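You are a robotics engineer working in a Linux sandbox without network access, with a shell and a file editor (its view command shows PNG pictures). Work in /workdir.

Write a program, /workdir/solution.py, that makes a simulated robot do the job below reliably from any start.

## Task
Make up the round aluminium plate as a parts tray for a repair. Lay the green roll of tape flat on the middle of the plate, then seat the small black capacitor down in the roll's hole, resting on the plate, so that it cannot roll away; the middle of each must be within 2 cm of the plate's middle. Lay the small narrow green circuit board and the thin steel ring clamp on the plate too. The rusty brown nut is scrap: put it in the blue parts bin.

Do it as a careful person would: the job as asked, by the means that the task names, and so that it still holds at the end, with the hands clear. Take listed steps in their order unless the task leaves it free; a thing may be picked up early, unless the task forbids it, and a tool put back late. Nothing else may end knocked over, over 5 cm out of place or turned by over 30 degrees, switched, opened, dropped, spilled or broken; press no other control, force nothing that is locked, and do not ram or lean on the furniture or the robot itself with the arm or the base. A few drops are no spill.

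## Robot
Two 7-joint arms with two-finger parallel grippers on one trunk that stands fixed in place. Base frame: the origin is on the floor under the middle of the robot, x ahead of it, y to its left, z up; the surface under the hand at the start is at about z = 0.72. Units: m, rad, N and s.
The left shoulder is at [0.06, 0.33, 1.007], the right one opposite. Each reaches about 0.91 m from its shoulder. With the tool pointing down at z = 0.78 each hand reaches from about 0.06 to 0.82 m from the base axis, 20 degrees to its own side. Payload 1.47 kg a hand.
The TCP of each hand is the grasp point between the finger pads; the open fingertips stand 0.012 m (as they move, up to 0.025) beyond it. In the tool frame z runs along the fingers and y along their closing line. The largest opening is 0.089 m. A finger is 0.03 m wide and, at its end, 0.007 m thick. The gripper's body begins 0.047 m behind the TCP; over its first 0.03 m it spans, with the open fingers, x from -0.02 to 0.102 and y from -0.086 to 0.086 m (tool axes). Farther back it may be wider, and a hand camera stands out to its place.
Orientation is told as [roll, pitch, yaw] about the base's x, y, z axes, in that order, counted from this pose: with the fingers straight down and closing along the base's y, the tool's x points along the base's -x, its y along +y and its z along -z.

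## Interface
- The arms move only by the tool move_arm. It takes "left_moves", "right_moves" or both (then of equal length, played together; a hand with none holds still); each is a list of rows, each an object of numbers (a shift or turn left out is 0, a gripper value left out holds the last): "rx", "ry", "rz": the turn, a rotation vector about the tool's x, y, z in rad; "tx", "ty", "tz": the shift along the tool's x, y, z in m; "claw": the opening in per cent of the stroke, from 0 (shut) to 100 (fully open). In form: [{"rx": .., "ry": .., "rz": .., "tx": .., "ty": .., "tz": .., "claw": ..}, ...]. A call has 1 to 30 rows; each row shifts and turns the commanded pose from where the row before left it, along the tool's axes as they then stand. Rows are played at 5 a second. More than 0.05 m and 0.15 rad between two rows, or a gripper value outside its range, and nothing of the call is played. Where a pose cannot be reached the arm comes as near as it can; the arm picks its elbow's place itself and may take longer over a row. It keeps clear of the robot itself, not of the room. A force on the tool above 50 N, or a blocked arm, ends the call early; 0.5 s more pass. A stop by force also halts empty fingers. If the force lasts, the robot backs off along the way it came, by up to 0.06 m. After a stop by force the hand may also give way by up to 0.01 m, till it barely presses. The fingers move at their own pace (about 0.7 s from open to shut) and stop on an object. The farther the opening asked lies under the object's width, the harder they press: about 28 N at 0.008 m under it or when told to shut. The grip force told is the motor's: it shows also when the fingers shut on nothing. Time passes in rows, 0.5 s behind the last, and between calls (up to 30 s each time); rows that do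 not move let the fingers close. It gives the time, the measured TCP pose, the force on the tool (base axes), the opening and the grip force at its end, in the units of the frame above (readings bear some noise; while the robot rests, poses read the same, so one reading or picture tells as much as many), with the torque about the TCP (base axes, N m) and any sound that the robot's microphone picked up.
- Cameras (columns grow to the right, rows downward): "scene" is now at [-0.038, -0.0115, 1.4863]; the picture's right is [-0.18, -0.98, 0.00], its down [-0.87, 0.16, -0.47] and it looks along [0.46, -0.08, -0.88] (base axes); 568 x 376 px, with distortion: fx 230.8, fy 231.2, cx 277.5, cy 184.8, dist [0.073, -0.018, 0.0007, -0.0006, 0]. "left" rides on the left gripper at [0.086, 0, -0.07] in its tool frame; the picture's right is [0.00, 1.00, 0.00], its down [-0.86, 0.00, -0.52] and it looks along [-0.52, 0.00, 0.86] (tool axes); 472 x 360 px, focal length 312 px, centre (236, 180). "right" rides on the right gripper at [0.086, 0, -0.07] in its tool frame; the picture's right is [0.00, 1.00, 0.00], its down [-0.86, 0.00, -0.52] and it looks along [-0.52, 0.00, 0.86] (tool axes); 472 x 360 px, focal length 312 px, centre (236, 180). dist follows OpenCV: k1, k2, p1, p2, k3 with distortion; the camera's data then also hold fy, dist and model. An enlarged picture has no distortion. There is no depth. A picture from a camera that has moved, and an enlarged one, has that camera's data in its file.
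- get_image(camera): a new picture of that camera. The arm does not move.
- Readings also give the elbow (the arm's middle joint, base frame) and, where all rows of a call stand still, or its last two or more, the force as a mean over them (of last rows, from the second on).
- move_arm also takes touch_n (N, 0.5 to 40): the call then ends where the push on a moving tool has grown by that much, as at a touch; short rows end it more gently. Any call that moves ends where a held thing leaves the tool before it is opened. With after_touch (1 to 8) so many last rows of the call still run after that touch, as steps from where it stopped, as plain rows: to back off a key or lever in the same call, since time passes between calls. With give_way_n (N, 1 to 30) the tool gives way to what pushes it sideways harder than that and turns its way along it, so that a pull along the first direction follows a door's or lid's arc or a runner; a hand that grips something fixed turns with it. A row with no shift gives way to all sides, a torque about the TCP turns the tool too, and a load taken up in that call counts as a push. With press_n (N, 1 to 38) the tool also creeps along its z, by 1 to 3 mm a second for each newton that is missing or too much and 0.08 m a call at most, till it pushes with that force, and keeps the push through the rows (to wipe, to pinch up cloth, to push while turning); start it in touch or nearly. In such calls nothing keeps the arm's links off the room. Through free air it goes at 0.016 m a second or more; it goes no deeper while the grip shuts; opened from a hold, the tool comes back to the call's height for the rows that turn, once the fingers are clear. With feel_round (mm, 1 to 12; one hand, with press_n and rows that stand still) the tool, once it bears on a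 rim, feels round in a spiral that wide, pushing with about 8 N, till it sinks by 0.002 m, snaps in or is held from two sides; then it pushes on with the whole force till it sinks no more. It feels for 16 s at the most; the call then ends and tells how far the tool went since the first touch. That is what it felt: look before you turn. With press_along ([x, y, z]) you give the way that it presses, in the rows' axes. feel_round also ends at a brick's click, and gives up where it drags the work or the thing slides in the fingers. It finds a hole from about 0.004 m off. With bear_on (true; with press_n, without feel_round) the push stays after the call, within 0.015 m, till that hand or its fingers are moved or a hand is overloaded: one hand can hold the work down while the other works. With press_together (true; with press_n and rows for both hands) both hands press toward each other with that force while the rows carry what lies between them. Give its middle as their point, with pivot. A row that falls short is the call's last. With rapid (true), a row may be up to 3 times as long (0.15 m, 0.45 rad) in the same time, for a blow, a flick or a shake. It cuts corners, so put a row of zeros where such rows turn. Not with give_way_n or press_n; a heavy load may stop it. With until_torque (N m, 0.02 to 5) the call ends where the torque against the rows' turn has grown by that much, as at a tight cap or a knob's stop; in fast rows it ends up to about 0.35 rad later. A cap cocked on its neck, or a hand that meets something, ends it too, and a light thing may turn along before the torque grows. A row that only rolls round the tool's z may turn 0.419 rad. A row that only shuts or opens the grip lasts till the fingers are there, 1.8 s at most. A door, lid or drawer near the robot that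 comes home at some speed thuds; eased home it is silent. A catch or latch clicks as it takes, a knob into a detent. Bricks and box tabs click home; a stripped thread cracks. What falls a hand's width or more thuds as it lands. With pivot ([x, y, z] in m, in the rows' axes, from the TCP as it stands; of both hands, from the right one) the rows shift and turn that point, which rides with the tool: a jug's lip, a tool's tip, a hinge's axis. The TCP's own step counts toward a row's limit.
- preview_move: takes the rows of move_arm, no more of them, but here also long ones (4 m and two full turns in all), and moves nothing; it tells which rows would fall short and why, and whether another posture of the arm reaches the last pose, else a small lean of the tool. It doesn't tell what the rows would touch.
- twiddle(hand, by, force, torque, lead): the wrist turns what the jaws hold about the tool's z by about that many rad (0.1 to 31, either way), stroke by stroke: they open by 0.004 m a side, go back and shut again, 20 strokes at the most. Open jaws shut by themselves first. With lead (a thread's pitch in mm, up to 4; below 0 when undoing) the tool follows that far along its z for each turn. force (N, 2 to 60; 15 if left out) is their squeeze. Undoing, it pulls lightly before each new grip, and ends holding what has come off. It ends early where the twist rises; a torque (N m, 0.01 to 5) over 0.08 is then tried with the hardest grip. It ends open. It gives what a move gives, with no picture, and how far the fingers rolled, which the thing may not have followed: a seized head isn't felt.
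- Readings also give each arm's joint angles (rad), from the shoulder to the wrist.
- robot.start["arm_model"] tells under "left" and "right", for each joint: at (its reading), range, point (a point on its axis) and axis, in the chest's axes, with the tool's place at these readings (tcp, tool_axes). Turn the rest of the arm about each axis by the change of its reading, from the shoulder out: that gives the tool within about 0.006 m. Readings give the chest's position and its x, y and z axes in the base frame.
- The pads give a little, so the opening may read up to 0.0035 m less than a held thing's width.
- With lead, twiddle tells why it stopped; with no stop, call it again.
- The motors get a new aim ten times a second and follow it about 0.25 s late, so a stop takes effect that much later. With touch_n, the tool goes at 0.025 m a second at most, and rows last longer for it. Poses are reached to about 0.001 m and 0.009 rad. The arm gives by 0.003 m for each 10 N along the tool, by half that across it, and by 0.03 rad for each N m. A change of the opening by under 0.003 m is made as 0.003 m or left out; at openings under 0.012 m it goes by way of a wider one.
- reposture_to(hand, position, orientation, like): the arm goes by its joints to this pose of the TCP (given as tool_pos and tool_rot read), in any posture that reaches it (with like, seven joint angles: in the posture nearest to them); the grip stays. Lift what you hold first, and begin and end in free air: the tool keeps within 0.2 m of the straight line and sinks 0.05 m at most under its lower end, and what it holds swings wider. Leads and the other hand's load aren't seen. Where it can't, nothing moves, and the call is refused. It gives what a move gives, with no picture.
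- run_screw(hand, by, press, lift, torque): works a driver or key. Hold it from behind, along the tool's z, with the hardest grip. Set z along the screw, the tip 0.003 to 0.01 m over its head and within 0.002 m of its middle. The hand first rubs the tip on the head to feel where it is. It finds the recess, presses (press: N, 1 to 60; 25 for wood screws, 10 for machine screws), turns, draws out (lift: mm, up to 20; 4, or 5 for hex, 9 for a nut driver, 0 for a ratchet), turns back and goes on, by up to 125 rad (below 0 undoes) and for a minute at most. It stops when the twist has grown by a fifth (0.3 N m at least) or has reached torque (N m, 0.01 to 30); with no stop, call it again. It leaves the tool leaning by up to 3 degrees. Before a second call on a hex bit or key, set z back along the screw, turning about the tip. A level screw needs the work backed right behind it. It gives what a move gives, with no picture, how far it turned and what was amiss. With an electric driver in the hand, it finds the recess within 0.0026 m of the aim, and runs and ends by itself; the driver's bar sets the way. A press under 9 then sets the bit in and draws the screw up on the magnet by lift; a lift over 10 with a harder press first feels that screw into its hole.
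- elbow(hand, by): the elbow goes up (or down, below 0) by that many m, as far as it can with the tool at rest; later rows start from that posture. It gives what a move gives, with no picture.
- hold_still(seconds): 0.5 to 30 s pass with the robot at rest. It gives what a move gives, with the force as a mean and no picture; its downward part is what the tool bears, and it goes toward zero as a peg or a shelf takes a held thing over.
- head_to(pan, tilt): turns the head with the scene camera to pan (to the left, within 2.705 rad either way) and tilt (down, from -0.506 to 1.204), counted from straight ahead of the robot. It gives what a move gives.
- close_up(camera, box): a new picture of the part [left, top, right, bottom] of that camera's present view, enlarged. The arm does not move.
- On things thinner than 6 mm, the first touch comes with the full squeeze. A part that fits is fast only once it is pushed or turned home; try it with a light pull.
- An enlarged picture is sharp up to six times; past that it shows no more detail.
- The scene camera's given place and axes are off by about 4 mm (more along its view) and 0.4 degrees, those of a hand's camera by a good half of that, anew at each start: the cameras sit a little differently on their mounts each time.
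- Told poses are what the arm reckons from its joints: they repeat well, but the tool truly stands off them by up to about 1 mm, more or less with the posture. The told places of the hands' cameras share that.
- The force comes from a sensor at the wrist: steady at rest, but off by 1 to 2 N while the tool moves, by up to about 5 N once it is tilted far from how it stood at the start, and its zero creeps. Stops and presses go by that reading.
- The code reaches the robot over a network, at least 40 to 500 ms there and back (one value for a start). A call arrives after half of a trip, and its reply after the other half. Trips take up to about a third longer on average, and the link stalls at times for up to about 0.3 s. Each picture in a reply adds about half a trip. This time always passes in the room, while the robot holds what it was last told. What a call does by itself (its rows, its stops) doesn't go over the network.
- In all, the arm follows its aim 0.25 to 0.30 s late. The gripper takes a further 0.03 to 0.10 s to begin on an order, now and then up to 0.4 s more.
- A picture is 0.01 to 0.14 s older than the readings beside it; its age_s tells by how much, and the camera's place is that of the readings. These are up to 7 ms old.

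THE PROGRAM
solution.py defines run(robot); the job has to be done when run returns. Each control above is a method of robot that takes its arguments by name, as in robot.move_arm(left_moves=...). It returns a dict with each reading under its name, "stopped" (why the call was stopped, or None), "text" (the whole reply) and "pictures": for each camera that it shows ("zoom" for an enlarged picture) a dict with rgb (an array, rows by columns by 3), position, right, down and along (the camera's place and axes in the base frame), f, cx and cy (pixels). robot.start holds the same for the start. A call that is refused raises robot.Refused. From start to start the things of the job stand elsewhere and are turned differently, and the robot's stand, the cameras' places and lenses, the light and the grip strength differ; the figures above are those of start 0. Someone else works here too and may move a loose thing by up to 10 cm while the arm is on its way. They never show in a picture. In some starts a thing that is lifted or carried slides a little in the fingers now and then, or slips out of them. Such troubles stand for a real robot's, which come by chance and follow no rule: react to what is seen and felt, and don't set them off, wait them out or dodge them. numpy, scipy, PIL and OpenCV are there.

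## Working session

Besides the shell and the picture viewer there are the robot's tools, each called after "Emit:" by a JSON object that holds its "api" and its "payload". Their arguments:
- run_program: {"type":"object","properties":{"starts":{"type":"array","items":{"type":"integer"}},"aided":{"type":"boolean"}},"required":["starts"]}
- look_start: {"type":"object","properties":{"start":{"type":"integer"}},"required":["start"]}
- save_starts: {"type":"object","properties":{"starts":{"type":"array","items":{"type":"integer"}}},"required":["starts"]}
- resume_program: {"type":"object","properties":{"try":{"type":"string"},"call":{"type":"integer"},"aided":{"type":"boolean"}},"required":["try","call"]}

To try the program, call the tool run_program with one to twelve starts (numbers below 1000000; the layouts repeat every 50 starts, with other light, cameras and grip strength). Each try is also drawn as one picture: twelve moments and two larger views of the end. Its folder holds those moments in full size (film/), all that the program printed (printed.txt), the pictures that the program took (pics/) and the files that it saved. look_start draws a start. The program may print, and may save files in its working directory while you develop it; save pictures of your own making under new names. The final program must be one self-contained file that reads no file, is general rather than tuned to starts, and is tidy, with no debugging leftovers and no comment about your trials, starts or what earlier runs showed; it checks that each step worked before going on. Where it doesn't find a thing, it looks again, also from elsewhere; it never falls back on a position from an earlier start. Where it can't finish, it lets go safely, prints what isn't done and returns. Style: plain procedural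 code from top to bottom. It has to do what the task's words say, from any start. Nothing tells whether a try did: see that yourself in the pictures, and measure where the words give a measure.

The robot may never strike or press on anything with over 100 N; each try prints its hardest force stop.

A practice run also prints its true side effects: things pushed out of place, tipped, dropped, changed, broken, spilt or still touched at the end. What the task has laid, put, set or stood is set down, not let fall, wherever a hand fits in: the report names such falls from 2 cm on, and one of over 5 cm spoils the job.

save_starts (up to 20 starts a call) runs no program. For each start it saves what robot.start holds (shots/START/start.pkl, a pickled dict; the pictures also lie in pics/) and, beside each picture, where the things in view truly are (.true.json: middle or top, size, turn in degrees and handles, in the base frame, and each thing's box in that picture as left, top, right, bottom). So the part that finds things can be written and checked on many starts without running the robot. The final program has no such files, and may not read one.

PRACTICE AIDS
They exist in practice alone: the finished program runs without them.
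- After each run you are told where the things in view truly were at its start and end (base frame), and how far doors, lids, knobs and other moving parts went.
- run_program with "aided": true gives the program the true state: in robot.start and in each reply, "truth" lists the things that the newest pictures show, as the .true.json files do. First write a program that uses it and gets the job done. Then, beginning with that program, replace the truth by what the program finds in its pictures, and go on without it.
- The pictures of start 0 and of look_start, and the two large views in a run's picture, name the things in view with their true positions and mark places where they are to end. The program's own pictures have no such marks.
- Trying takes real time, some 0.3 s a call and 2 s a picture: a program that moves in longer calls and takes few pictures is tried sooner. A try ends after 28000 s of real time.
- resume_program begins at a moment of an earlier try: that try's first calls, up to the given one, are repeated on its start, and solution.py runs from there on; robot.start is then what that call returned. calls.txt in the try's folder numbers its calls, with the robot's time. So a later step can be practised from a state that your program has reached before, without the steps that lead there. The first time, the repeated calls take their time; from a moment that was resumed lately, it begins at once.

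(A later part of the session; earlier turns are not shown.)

View /workdir/v/a.png

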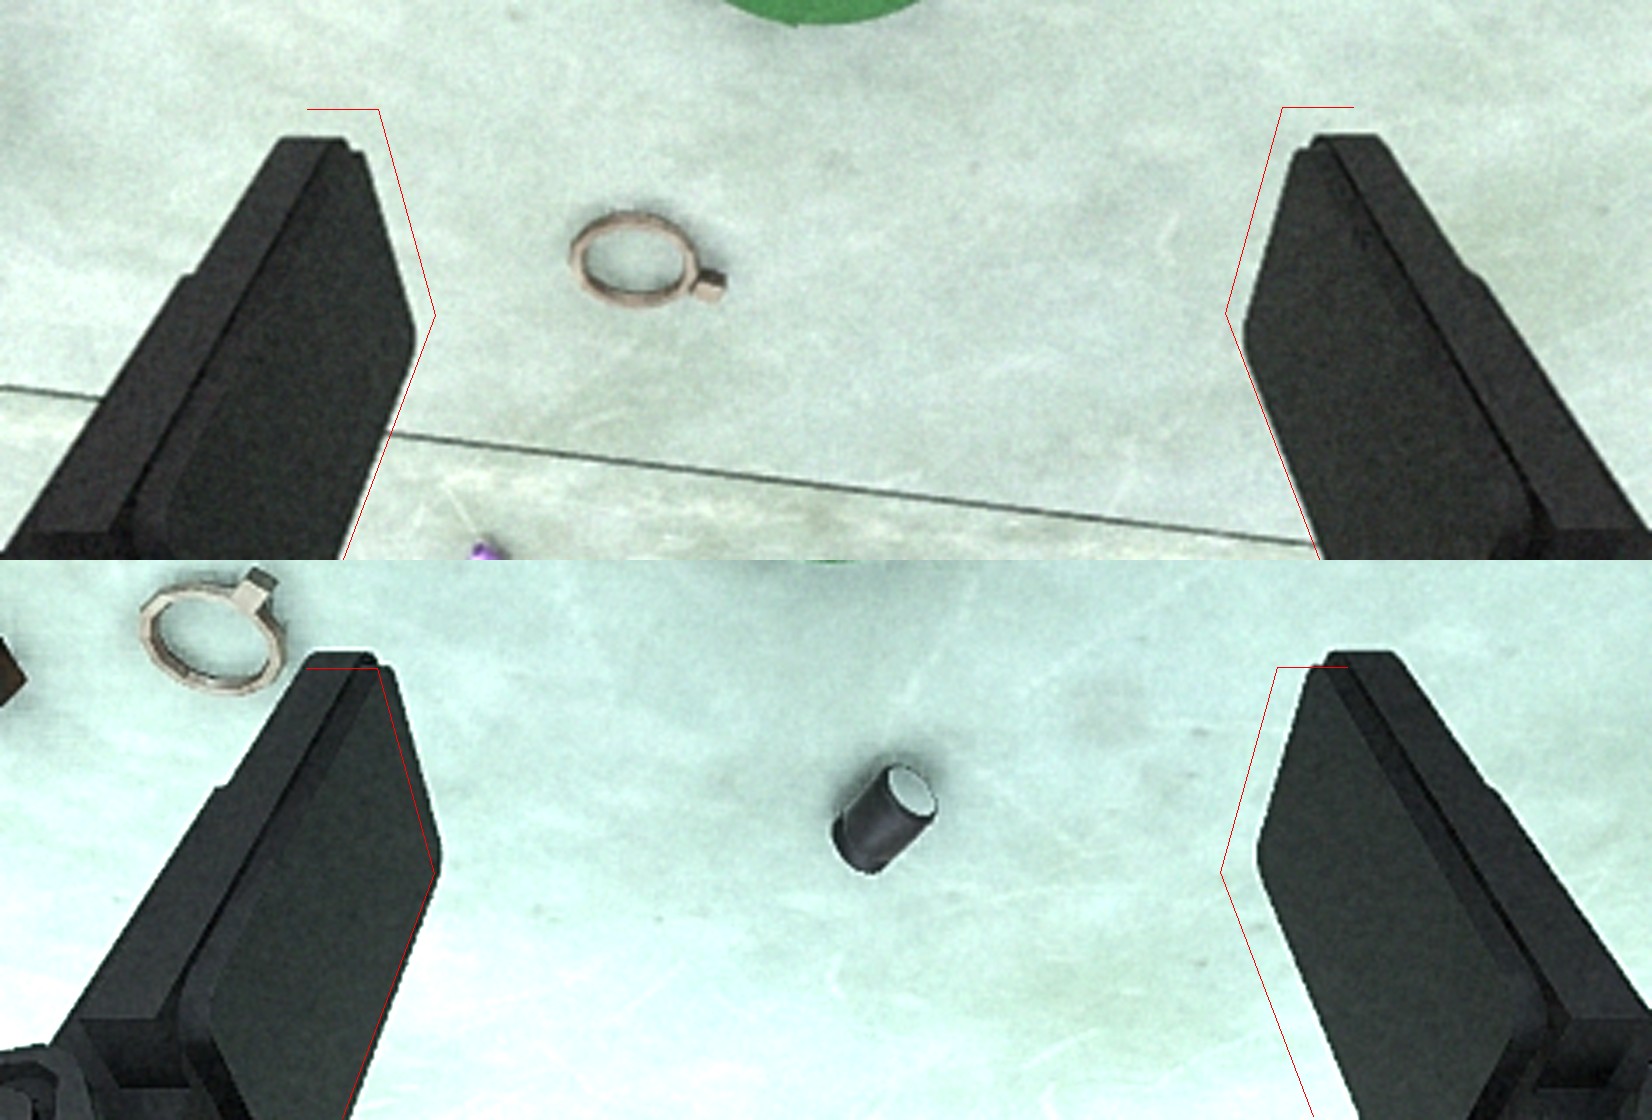

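```bash
cd /workdir && ls -la . dev runs | head -100
```

```text
.:
total 68
drwxr-xr-x  8 agent agent  4096 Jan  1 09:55 .
drwxr-xr-x 22 root  root   4096 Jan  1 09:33 ..
drwxr-xr-x  2 agent agent  4096 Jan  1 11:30 dev
-rw-r--r--  1 agent agent   870 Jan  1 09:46 lay.py
-rw-r--r--  1 agent agent   630 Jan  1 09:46 mont.py
drwxr-xr-x  2 agent agent  4096 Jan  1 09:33 pics
drwxr-xr-x 20 agent agent  4096 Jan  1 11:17 runs
drwxr-xr-x 37 agent agent  4096 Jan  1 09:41 shots
-rw-r--r--  1 agent agent   665 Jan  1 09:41 show_starts.py
-rw-r--r--  1 agent agent 16387 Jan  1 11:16 solution.py
drwxr-xr-x  3 agent agent  4096 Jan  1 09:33 start0
drwxr-xr-x  2 agent agent  4096 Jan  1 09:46 v

dev:
total 76
drwxr-xr-x 2 agent agent  4096 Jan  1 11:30 .
drwxr-xr-x 8 agent agent  4096 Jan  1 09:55 ..
-rw-r--r-- 1 agent agent 10158 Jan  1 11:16 aided1.py
-rw-r--r-- 1 agent agent  2318 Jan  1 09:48 base.py
-rw-r--r-- 1 agent agent   533 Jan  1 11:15 ds.py
-rw-r--r-- 1 agent agent  1508 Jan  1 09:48 e1.py
-rw-r--r-- 1 agent agent  1753 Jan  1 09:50 e2.py
-rw-r--r-- 1 agent agent  1053 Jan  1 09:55 e3.py
-rw-r--r-- 1 agent agent  1744 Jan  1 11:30 ev.py
-rw-r--r-- 1 agent agent  1039 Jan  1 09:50 kin.py
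-rw-r--r-- 1 agent agent  6229 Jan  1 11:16 motion.py
-rw-r--r-- 1 agent agent  1065 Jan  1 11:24 rep.py
-rw-r--r-- 1 agent agent 10856 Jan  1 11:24 vision.py
-rw-r--r-- 1 agent agent  1814 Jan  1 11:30 vw.py

runs:
total 80
drwxr-xr-x 20 agent agent 4096 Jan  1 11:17 .
drwxr-xr-x  8 agent agent 4096 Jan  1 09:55 ..
drwxr-xr-x  4 agent agent 4096 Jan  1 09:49 003_start0
drwxr-xr-x  4 agent agent 4096 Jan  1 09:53 004_start0
drwxr-xr-x  4 agent agent 4096 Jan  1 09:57 005_start19
drwxr-xr-x  4 agent agent 4096 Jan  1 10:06 006_start0
drwxr-xr-x  4 agent agent 4096 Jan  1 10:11 007_start12
drwxr-xr-x  4 agent agent 4096 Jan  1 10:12 007_start16
drwxr-xr-x  4 agent agent 4096 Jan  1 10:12 007_start19
drwxr-xr-x  4 agent agent 4096 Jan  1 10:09 007_start31
drwxr-xr-x  4 agent agent 4096 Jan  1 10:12 007_start33
drwxr-xr-x  4 agent agent 4096 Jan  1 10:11 007_start9
drwxr-xr-x  4 agent agent 4096 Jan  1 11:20 008_start1
drwxr-xr-x  4 agent agent 4096 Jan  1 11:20 008_start10
drwxr-xr-x  4 agent agent 4096 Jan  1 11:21 008_start14
drwxr-xr-x  4 agent agent 4096 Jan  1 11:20 008_start2
drwxr-xr-x  4 agent agent 4096 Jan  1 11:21 008_start3
drwxr-xr-x  4 agent agent 4096 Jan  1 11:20 008_start31
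drwxr-xr-x  4 agent agent 4096 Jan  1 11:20 008_start4
drwxr-xr-x  4 agent agent 4096 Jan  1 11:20 008_start5
```

```bash
cd /workdir && cat dev/motion.py && cat dev/aided1.py
```

```text
import numpy as np
import cv2
from scipy.spatial.transform import Rotation

# ---------------------------------------------------------------- the robot
TOOL_DOWN = np.diag([-1.0, 1.0, -1.0])
SIDE = {"left": 1.0, "right": -1.0}
SHOULDER = {"left": np.array([0.06, 0.33, 1.007]), "right": np.array([0.06, -0.33, 1.007])}
STROKE = 0.089
FINGER_HALF = 0.015
TABLE = 0.72

state = {}


def unit(angle):
    return np.array([np.cos(angle), np.sin(angle)])


def wrap(angle, period=2 * np.pi):
    return (angle + period / 2) % period - period / 2


def at(xy, z):
    return np.array([xy[0], xy[1], z])


def axes(yaw, lean=0.0, roll=0.0):
    """Tool axes; a positive lean swings the fingers toward the side of the hand camera."""
    return Rotation.from_euler("xyz", [roll, lean, yaw]).as_matrix() @ TOOL_DOWN


def tip_length(opening):
    """How far the fingertips stand beyond the TCP at this opening."""
    return float(np.interp(opening, [0.0, 0.013, 0.022, 0.04, 0.053, 0.071, 0.089],
                           [0.0246, 0.0254, 0.0254, 0.0242, 0.0225, 0.0184, 0.0124]))


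def tip_depth(opening, lean):
    """How far the lowest corner of the fingertips hangs under the TCP."""
    return tip_length(opening) * np.cos(lean) + FINGER_HALF * np.sin(lean)


def bearing(hand, xy):
    return np.arctan2(xy[1] - SHOULDER[hand][1], xy[0] - SHOULDER[hand][0])


def in_reach(hand, position, yaw, lean):
    """Whether the wrist lies well inside the arm's range and the last joint off its ends."""
    z = axes(yaw, lean)[:, 2]
    to_shoulder = SHOULDER[hand] - (position - 0.247 * z)
    along = to_shoulder @ z
    across = np.linalg.norm(to_shoulder - along * z)
    turn = SIDE[hand] * (yaw - bearing(hand, position))
    return np.hypot(along, across - 0.076) < 0.632 and across > 0.188 and -0.3 < turn < 4.2


def tool_pose(hand):
    roll, lean, yaw = state["reading"][hand + "_tool_rot"]
    middle = SIDE[hand] * np.pi / 2
    return np.array(state["reading"][hand + "_tool_pos"]), middle + wrap(yaw - middle), lean, roll


def opening_of(hand):
    return state["reading"][hand + "_gripper_width"]


def play(robot, hand, rows, **options):
    """Play rows, in as many calls as it takes; returns why the arm stopped early, or None."""
    for first in range(0, len(rows), 30):
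        state["reading"] = robot.move_arm(**{hand + "_moves": rows[first:first + 30]}, **options)
        if state["reading"]["stopped"]:
            return state["reading"]["stopped"]
    return None


def rows_through(hand, poses):
    position, yaw, lean, roll = tool_pose(hand)
    frame = axes(yaw, lean, roll)
    rows = []
    for goal, yaw, lean in poses:
        goal_frame = axes(yaw, lean)
        turn = Rotation.from_matrix(frame.T @ goal_frame).as_rotvec()
        values = [*turn, *(frame.T @ (goal - position))]
        rows.append({key: float(value) for key, value in zip(("rx", "ry", "rz", "tx", "ty", "tz"), values)})
        position, frame = goal, goal_frame
    return rows


def move(robot, hand, goal, yaw=None, lean=None, opening=None, step=0.04, **options):
    """Go along a line that bends round the shoulder, easing in and out; True if the hand got there."""
    start, yaw0, lean0, _ = tool_pose(hand)
    yaw = yaw0 if yaw is None else yaw
    lean = lean0 if lean is None else lean
    count = int(np.ceil(max(np.linalg.norm(goal - start) / step, np.hypot(yaw - yaw0, lean - lean0) / 0.13, 1)))
    paces = np.ones(count) if count < 3 else np.r_[0.5, np.ones(count - 1), 0.5]
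    shoulder = SHOULDER[hand][:2]
    nearest = min(0.22, np.linalg.norm(start[:2] - shoulder), np.linalg.norm(goal[:2] - shoulder))
    poses = []
    for share in np.cumsum(paces) / paces.sum():
        point = start + share * (goal - start)
        out = point[:2] - shoulder
        point[:2] = shoulder + out * max(1.0, nearest / np.linalg.norm(out))
        poses.append((point, yaw0 + share * (yaw - yaw0), lean0 + share * (lean - lean0)))
    rows = rows_through(hand, poses)
    if opening is not None:
        rows[0]["claw"] = float(np.clip(100 * opening / STROKE, 0, 100))
    stopped = play(robot, hand, rows, **options)
    now, yaw1, lean1, _ = tool_pose(hand)
    ok = not stopped and np.linalg.norm(now - goal) < 0.005 and np.hypot(yaw1 - yaw, lean1 - lean) < 0.04
    if not ok: print('   MOVE', hand, goal.round(3), round(yaw,2), round(lean,2), 'got', now, round(yaw1,2), lean1, stopped, state['reading'][hand+'_joint angles'])  #DBG
    return ok


def rise(robot, hand, z, **options):
    position = tool_pose(hand)[0]
    return position[2] > z - 0.002 or move(robot, hand, at(position, z), **options)


def set_fingers(robot, hand, opening):
    play(robot, hand, [{"claw": float(np.clip(100 * opening / STROKE, 0, 100))}])
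    return opening_of(hand)


def feel_down(robot, hand, xy, z, beyond=0.006):
    """Sink onto xy, slowly from just over the height z; returns the TCP's height at the touch, or None."""
    position, yaw, lean, _ = tool_pose(hand)
    heights = np.r_[np.arange(position[2] - 0.001, z + 0.0035, -0.004), np.arange(z + 0.003, z - beyond, -0.001)]
    heights = heights[heights < position[2]]
    stopped = play(robot, hand, rows_through(hand, [(at(xy, h), yaw, lean) for h in heights]), touch_n=3.0)
    if stopped and 'changed by as much' not in stopped: print('   FEEL', stopped)  #DBG
    return tool_pose(hand)[0][2] if stopped else None


def park(robot, hand):
    """Lift the hand to its own side, out of the head's view of the bench, with the elbow up."""
    rise(robot, hand, TABLE + 0.2 if hand == "right" else TABLE + 0.12)
    position, yaw = np.array([0.44, 0.42 * SIDE[hand], TABLE + 0.42]), SIDE[hand] * 0.7
    move(robot, hand, position, yaw, 0.0)
    joints = state["reading"][hand + "_joint angles"]
    if abs(joints[0]) > 1.2:
        try:
            state["reading"] = robot.reposture_to(hand=hand, position=position.tolist(), orientation=[0.0, 0.0, yaw],
                                                  like=[-0.24, -0.2, 0.0, 1.8, 0.0, 1.5, -2.6])
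            print('   reposture',hand,joints,state["reading"][hand + "_joint angles"],state['reading']['stopped'])  #DBG
        except robot.Refused as e:
            print('   refused',e)  #DBG
            pass
import pickle
NAMES={'tape':'insulating tape','capacitor':'small black capacitor','board':'green circuit board','clamp':'steel neck clamp','nut':'rusty nut','plate':'aluminium plate','bin':'salvage bin'}
# width, contact height, tip clearance, margin, period
GRIP={'tape':(0.062,0.010,0.003,0.022,None),'capacitor':(0.022,0.012,0.007,0.014,np.pi),'board':(0.020,0.006,0.001,0.014,np.pi),'clamp':(0.031,0.002,0.0003,0.014,np.pi),'nut':(0.021,0.007,0.001,0.016,np.pi/3)}
known={}
DATA=[]
def note(r,tag):
    for t in r.get('truth') or []:
        for k,n in NAMES.items():
            if t['name']==n:
                old=known.get(k)
                known[k]=dict(xy=np.array(t['centre'][:2]),yaw=np.radians(t['yaw']),z=t['foot_top_z'][0],tilt=t['tilt'])
                if old is not None and np.linalg.norm(old['xy']-known[k]['xy'])>0.004 and k!=state.get('held'): print('   !! moved',k,old['xy'],known[k]['xy'],tag,'tcp',tool_pose('left')[0],tool_pose('right')[0])
    for c,p in r['pictures'].items():
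        DATA.append(dict(tag=tag,pic=p,truth=r.get('truth'),reading={k:v for k,v in state['reading'].items() if k not in('pictures','truth','text','arm_model')}))
        return p
def project(pic,P):
    d=np.asarray(P)-pic['position']; z=d@pic['along']
    return np.stack([pic['cx']+pic['f']*(d@pic['right'])/z,pic['cy']+pic['f']*(d@pic['down'])/z],-1)
def hand_pic(hand):
    p,yaw,lean,roll=tool_pose(hand); R=axes(yaw,lean,roll)
    return dict(position=p+R@[0.086,0,-0.07],right=R@[0,1,0],down=R@[-0.856,0,-0.517],along=R@[-0.517,0,0.856],f=312,cx=236,cy=180)
def zoom(robot,cam,P,k,tag):
    pic=state['scene'] if cam=='scene' else hand_pic(cam)
    W,H=(568,376) if cam=='scene' else (472,360)
    u,v=project(pic,P); w,h=W/k/2,H/k/2
    u=np.clip(u,w,W-w); v=np.clip(v,h,H-h)
    return note(robot.close_up(camera=cam,box=[int(u-w),int(v-h),int(u+w),int(v+h)]),tag)
def survey(robot,tag):
    state['scene']=note(robot.get_image(camera='scene'),tag+' full')
    for x,y in [(0.35,0.38),(0.35,0.0),(0.68,0.38),(0.68,0.0)]: zoom(robot,'scene',[x,y,TABLE],4.2,tag+' tile')
def tcp_for(name,xy,z,yaw,lean):
    w,h,clear,margin,period=GRIP[name]
    inset=FINGER_HALF if lean==0 else min(FINGER_HALF,0.5*(h-clear)*(1/np.tan(lean)-np.tan(lean)))
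    corner=axes(yaw,lean)@[-FINGER_HALF,0,tip_length(w)]
    return at(xy+inset*unit(yaw),z+clear)-corner
def plan(name,hands):
    t=known[name]; w,h,clear,margin,period=GRIP[name]; best=None
    ideal=t['yaw']+{'capacitor':np.pi/2,'nut':0}.get(name,0)
    for hand in hands:
        rho=bearing(hand,t['xy'])
        for yaw in ideal+np.radians(np.arange(-450,450,5)):
            turn=SIDE[hand]*(yaw-rho)
            if not -0.3<turn<4.2: continue
            skew=abs(wrap(yaw-ideal,period)) if period else 0
            if name=='clamp': skew=0.3*max(0,skew-0.5)
            if skew>(1.05 if name in('board','clamp') else 0.01): continue
            for lean in np.arange(0,0.95,0.05):
                p=tcp_for(name,t['xy'],t['z'],yaw,lean)
                if in_reach(hand,p,yaw,lean) and in_reach(hand,p+[0,0,0.09],yaw,lean): break
            else: continue
            if lean>0.3 and (hand=='right' or turn<np.pi-0.3) and turn>1.5: continue
            cost=2*skew+2*lean+0.1*abs(turn-0.4)+(0.3 if hand!=hands[0] else 0)
            for o,r in (('tape',0.031),('capacitor',0.013),('nut',0.012),('clamp',0.02),('board',0.025),('plate',0.148)):
                if o==name or (o=='plate' and np.linalg.norm(known[o]['xy']-t['xy'])<0.14): continue
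                for s in (1,-1):
                    for dx in (-0.015,0,0.015):
                        q=t['xy']+s*unit(yaw+np.pi/2)*((w+margin)/2+0.008)+dx*unit(yaw)
                        cost+=30*max(0,r+0.004-np.linalg.norm(q-known[o]['xy']))
            if best is None or cost<best[0]: best=(cost,hand,p,yaw,lean,skew)
    return best
def pick(robot,name,hands):
    w,h,clear,margin,period=GRIP[name]
    last=None
    if state.get('busy') and abs(state['reading'][state['busy']+'_joint angles'][0])>2: park(robot,state['busy'])
    for i in range(4):
        cost,hand,p,yaw,lean,skew=plan(name,hands)
        if last is not None and last[0]==hand and np.linalg.norm(last[1]-p)<0.004 and abs(last[2]-yaw)<0.1: break
        if state.get('busy') not in (None,hand): park(robot,state['busy'])
        state['busy']=hand
        rise(robot,hand,TABLE+0.10)
        move(robot,hand,p+[0,0,0.09],yaw,lean,opening=STROKE)
        note(robot.get_image(camera=hand),'hover full '+name)
        zoom(robot,hand,at(known[name]['xy'],TABLE+0.01),2.2 if name in('tape','board') else 3.5,'hover '+name)
        last=(hand,p,yaw)
    pre=min(STROKE,w/np.cos(skew)+0.014*np.tan(skew)+margin)
    z0=known[name]['z']; xy0=known[name]['xy'].copy()
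    move(robot,hand,at(p,z0+0.027+tip_depth(pre,lean)),yaw,lean,opening=pre)
    zoom(robot,hand,at(known[name]['xy'],TABLE+0.01),2,'low '+name)
    if np.linalg.norm(xy0-known[name]['xy'])>0.004: return None
    z=feel_down(robot,hand,p,z0+tip_depth(pre,lean))
    floor=None if z is None else z-tip_depth(opening_of(hand),lean)
    print(name,hand,'yaw %.2f lean %.2f skew %.2f cost %.2f'%(yaw,lean,skew,cost),'floor',floor,'xyerr',((tool_pose(hand)[0]-p)[:2]*1000).round(1),state['reading'][hand+'_joint angles'])
    if z is None or floor>z0+0.005: rise(robot,hand,TABLE+0.1); return None
    move(robot,hand,at(p,floor+clear+tip_depth(w,lean)))
    state['held']=name
    got=set_fingers(robot,hand,w-0.009)
    g=tool_pose(hand)[0]
    print('  width',got,state['reading'][hand+'_grasp_force'],state['reading'][hand+'_ft_force'],'tips at %.4f'%(g[2]-tip_depth(w,lean)))
    hold=dict(name=name,hand=hand,hang=g[2]-floor,width=got,lean=lean,yaw=yaw,ahead=(xy0-g[:2])@unit(yaw))
    ok=move(robot,hand,g+[0,0,0.035],step=0.01)
    zoom(robot,hand,tool_pose(hand)[0]+[0,0,-0.03],2,'held '+name)
    if opening_of(hand)<w-0.003: print('  lifted',opening_of(hand),known[name])
    if not ok or opening_of(hand)<w-0.006:
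        set_fingers(robot,hand,pre); state['held']=None; return None
    return hold
def carry(robot,hold,xy,yaw,z=TABLE+0.035):
    hand=hold['hand']
    ok=move(robot,hand,at(xy-hold['ahead']*unit(yaw),z+hold['hang']),yaw,step=0.03)
    if opening_of(hand)<GRIP[hold['name']][0]-0.006: print('  LOST',state['reading']['stopped']); ok=False
    return ok
def lower(robot,hold,xy,floor,up=0.08):
    hand=hold['hand']; name=hold['name']; yaw=tool_pose(hand)[1]
    z=feel_down(robot,hand,xy-hold['ahead']*unit(yaw),floor+hold['hang'])
    print('  set down',name,None if z is None else round(z-hold['hang'],4),'expected',floor,'w',opening_of(hand))
    if name=='capacitor': zoom(robot,hand,tool_pose(hand)[0]+[0,0,-0.03],2,'down '+name)
    set_fingers(robot,hand,GRIP[name][0]+(0.02 if name=='tape' else 0.009))
    move(robot,hand,tool_pose(hand)[0]+[0,0,0.02],step=0.007)
    move(robot,hand,tool_pose(hand)[0]+[0,0,up],opening=STROKE if up<0.1 else None)
    zoom(robot,hand,at(xy,TABLE+0.01),1.6,'placed '+name)
    print('  err',((known[name]['xy']-xy)*1000).round(1),known[name]['z'],known[name]['tilt'])
    state['held']=None
def job(robot):
    park(robot,'right'); park(robot,'left')
    state['reading']=robot.head_to(pan=0.15,tilt=1.0)
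    survey(robot,'start')
    zoom(robot,'scene',at(known['plate']['xy'],TABLE),3,'plate head')
    zoom(robot,'scene',at(known['bin']['xy'],TABLE+0.06),2.5,'bin head')
    c=known['plate']['xy']
    move(robot,'left',at(c-[0.0,0],TABLE+0.30),0.0,0.35); note(robot.get_image(camera='left'),'plate hand'); state['busy']='left'
    beta=None
    for name in ('tape','capacitor','board','clamp','nut'):
        for attempt in range(4):
            hold=pick(robot,name,['left','right'] if name!='nut' or np.linalg.norm(known['nut']['xy']-SHOULDER['right'][:2])>0.69 else ['right'])
            if hold is None: continue
            hand=hold['hand']; yaw=hold['yaw']; c=known['plate']['xy']
            if name=='nut' and hand=='left':
                spot=np.array([c[0]-0.05,min(c[1]+0.22,0.23)])
                if carry(robot,hold,spot,yaw): lower(robot,hold,spot,TABLE)
                state['held']=None
                park(robot,'left'); state['busy']=None
                bin_look(robot)
                continue
            if name=='nut':
                b=known['bin']; rho=bearing('right',b['xy'])
                yaw=min((b['yaw']+np.pi/2+k*np.pi for k in range(-4,4) if -0.3<-(b['yaw']+np.pi/2+k*np.pi-rho)<4.2),key=lambda a:abs(a-hold['yaw']))
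                spot=b['xy']+0.035*unit(yaw)
                if not carry(robot,hold,c,yaw): state['held']=None; continue
                rise(robot,hand,TABLE+0.15+hold['hang'])
                if not carry(robot,hold,spot,yaw,TABLE+0.15): state['held']=None; continue
                zoom(robot,'scene',at(known['bin']['xy'],TABLE+0.06),2.5,'bin head held')
                zoom(robot,hand,tool_pose(hand)[0],1,'bin held')
                lower(robot,hold,spot,TABLE+0.003,up=0.16)
                break
            if name=='tape': spot=c
            if name=='capacitor': spot=known['tape']['xy']
            if name=='board': beta=yaw+np.pi/2; spot=c+0.07*unit(beta)
            if name=='clamp':
                beta2=max((yaw,yaw+np.pi),key=lambda a:abs(wrap(a-beta))); spot=c+0.066*unit(beta2)
            if not carry(robot,hold,spot,yaw): state['held']=None; note(robot.get_image(camera='scene'),'lost'); continue
            if name=='tape': zoom(robot,'scene',at(c,TABLE),3,'plate head held')
            zoom(robot,hand,at(spot,TABLE+0.03),2,'over '+name)
            lower(robot,hold,spot,0.722 if name!='capacitor' else 0.741-0.007)
            break
    if state.get('busy'): park(robot,state['busy'])
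    survey(robot,'end')
def bin_look(robot):
    b=known['bin']['xy']
    move(robot,'right',at(b,TABLE+0.36),-0.1+bearing('right',b),0.35); note(robot.get_image(camera='right'),'bin hand')
import builtins
LOG=[]
def print(*a): LOG.append(' '.join(map(str,a)))
def run(robot):
    state['reading']=robot.start; note(robot.start,'start')
    try: job(robot)
    finally: pickle.dump(DATA,open('data.pkl','wb')); open('log.txt','w').write('\n'.join(LOG)+'\n')
```

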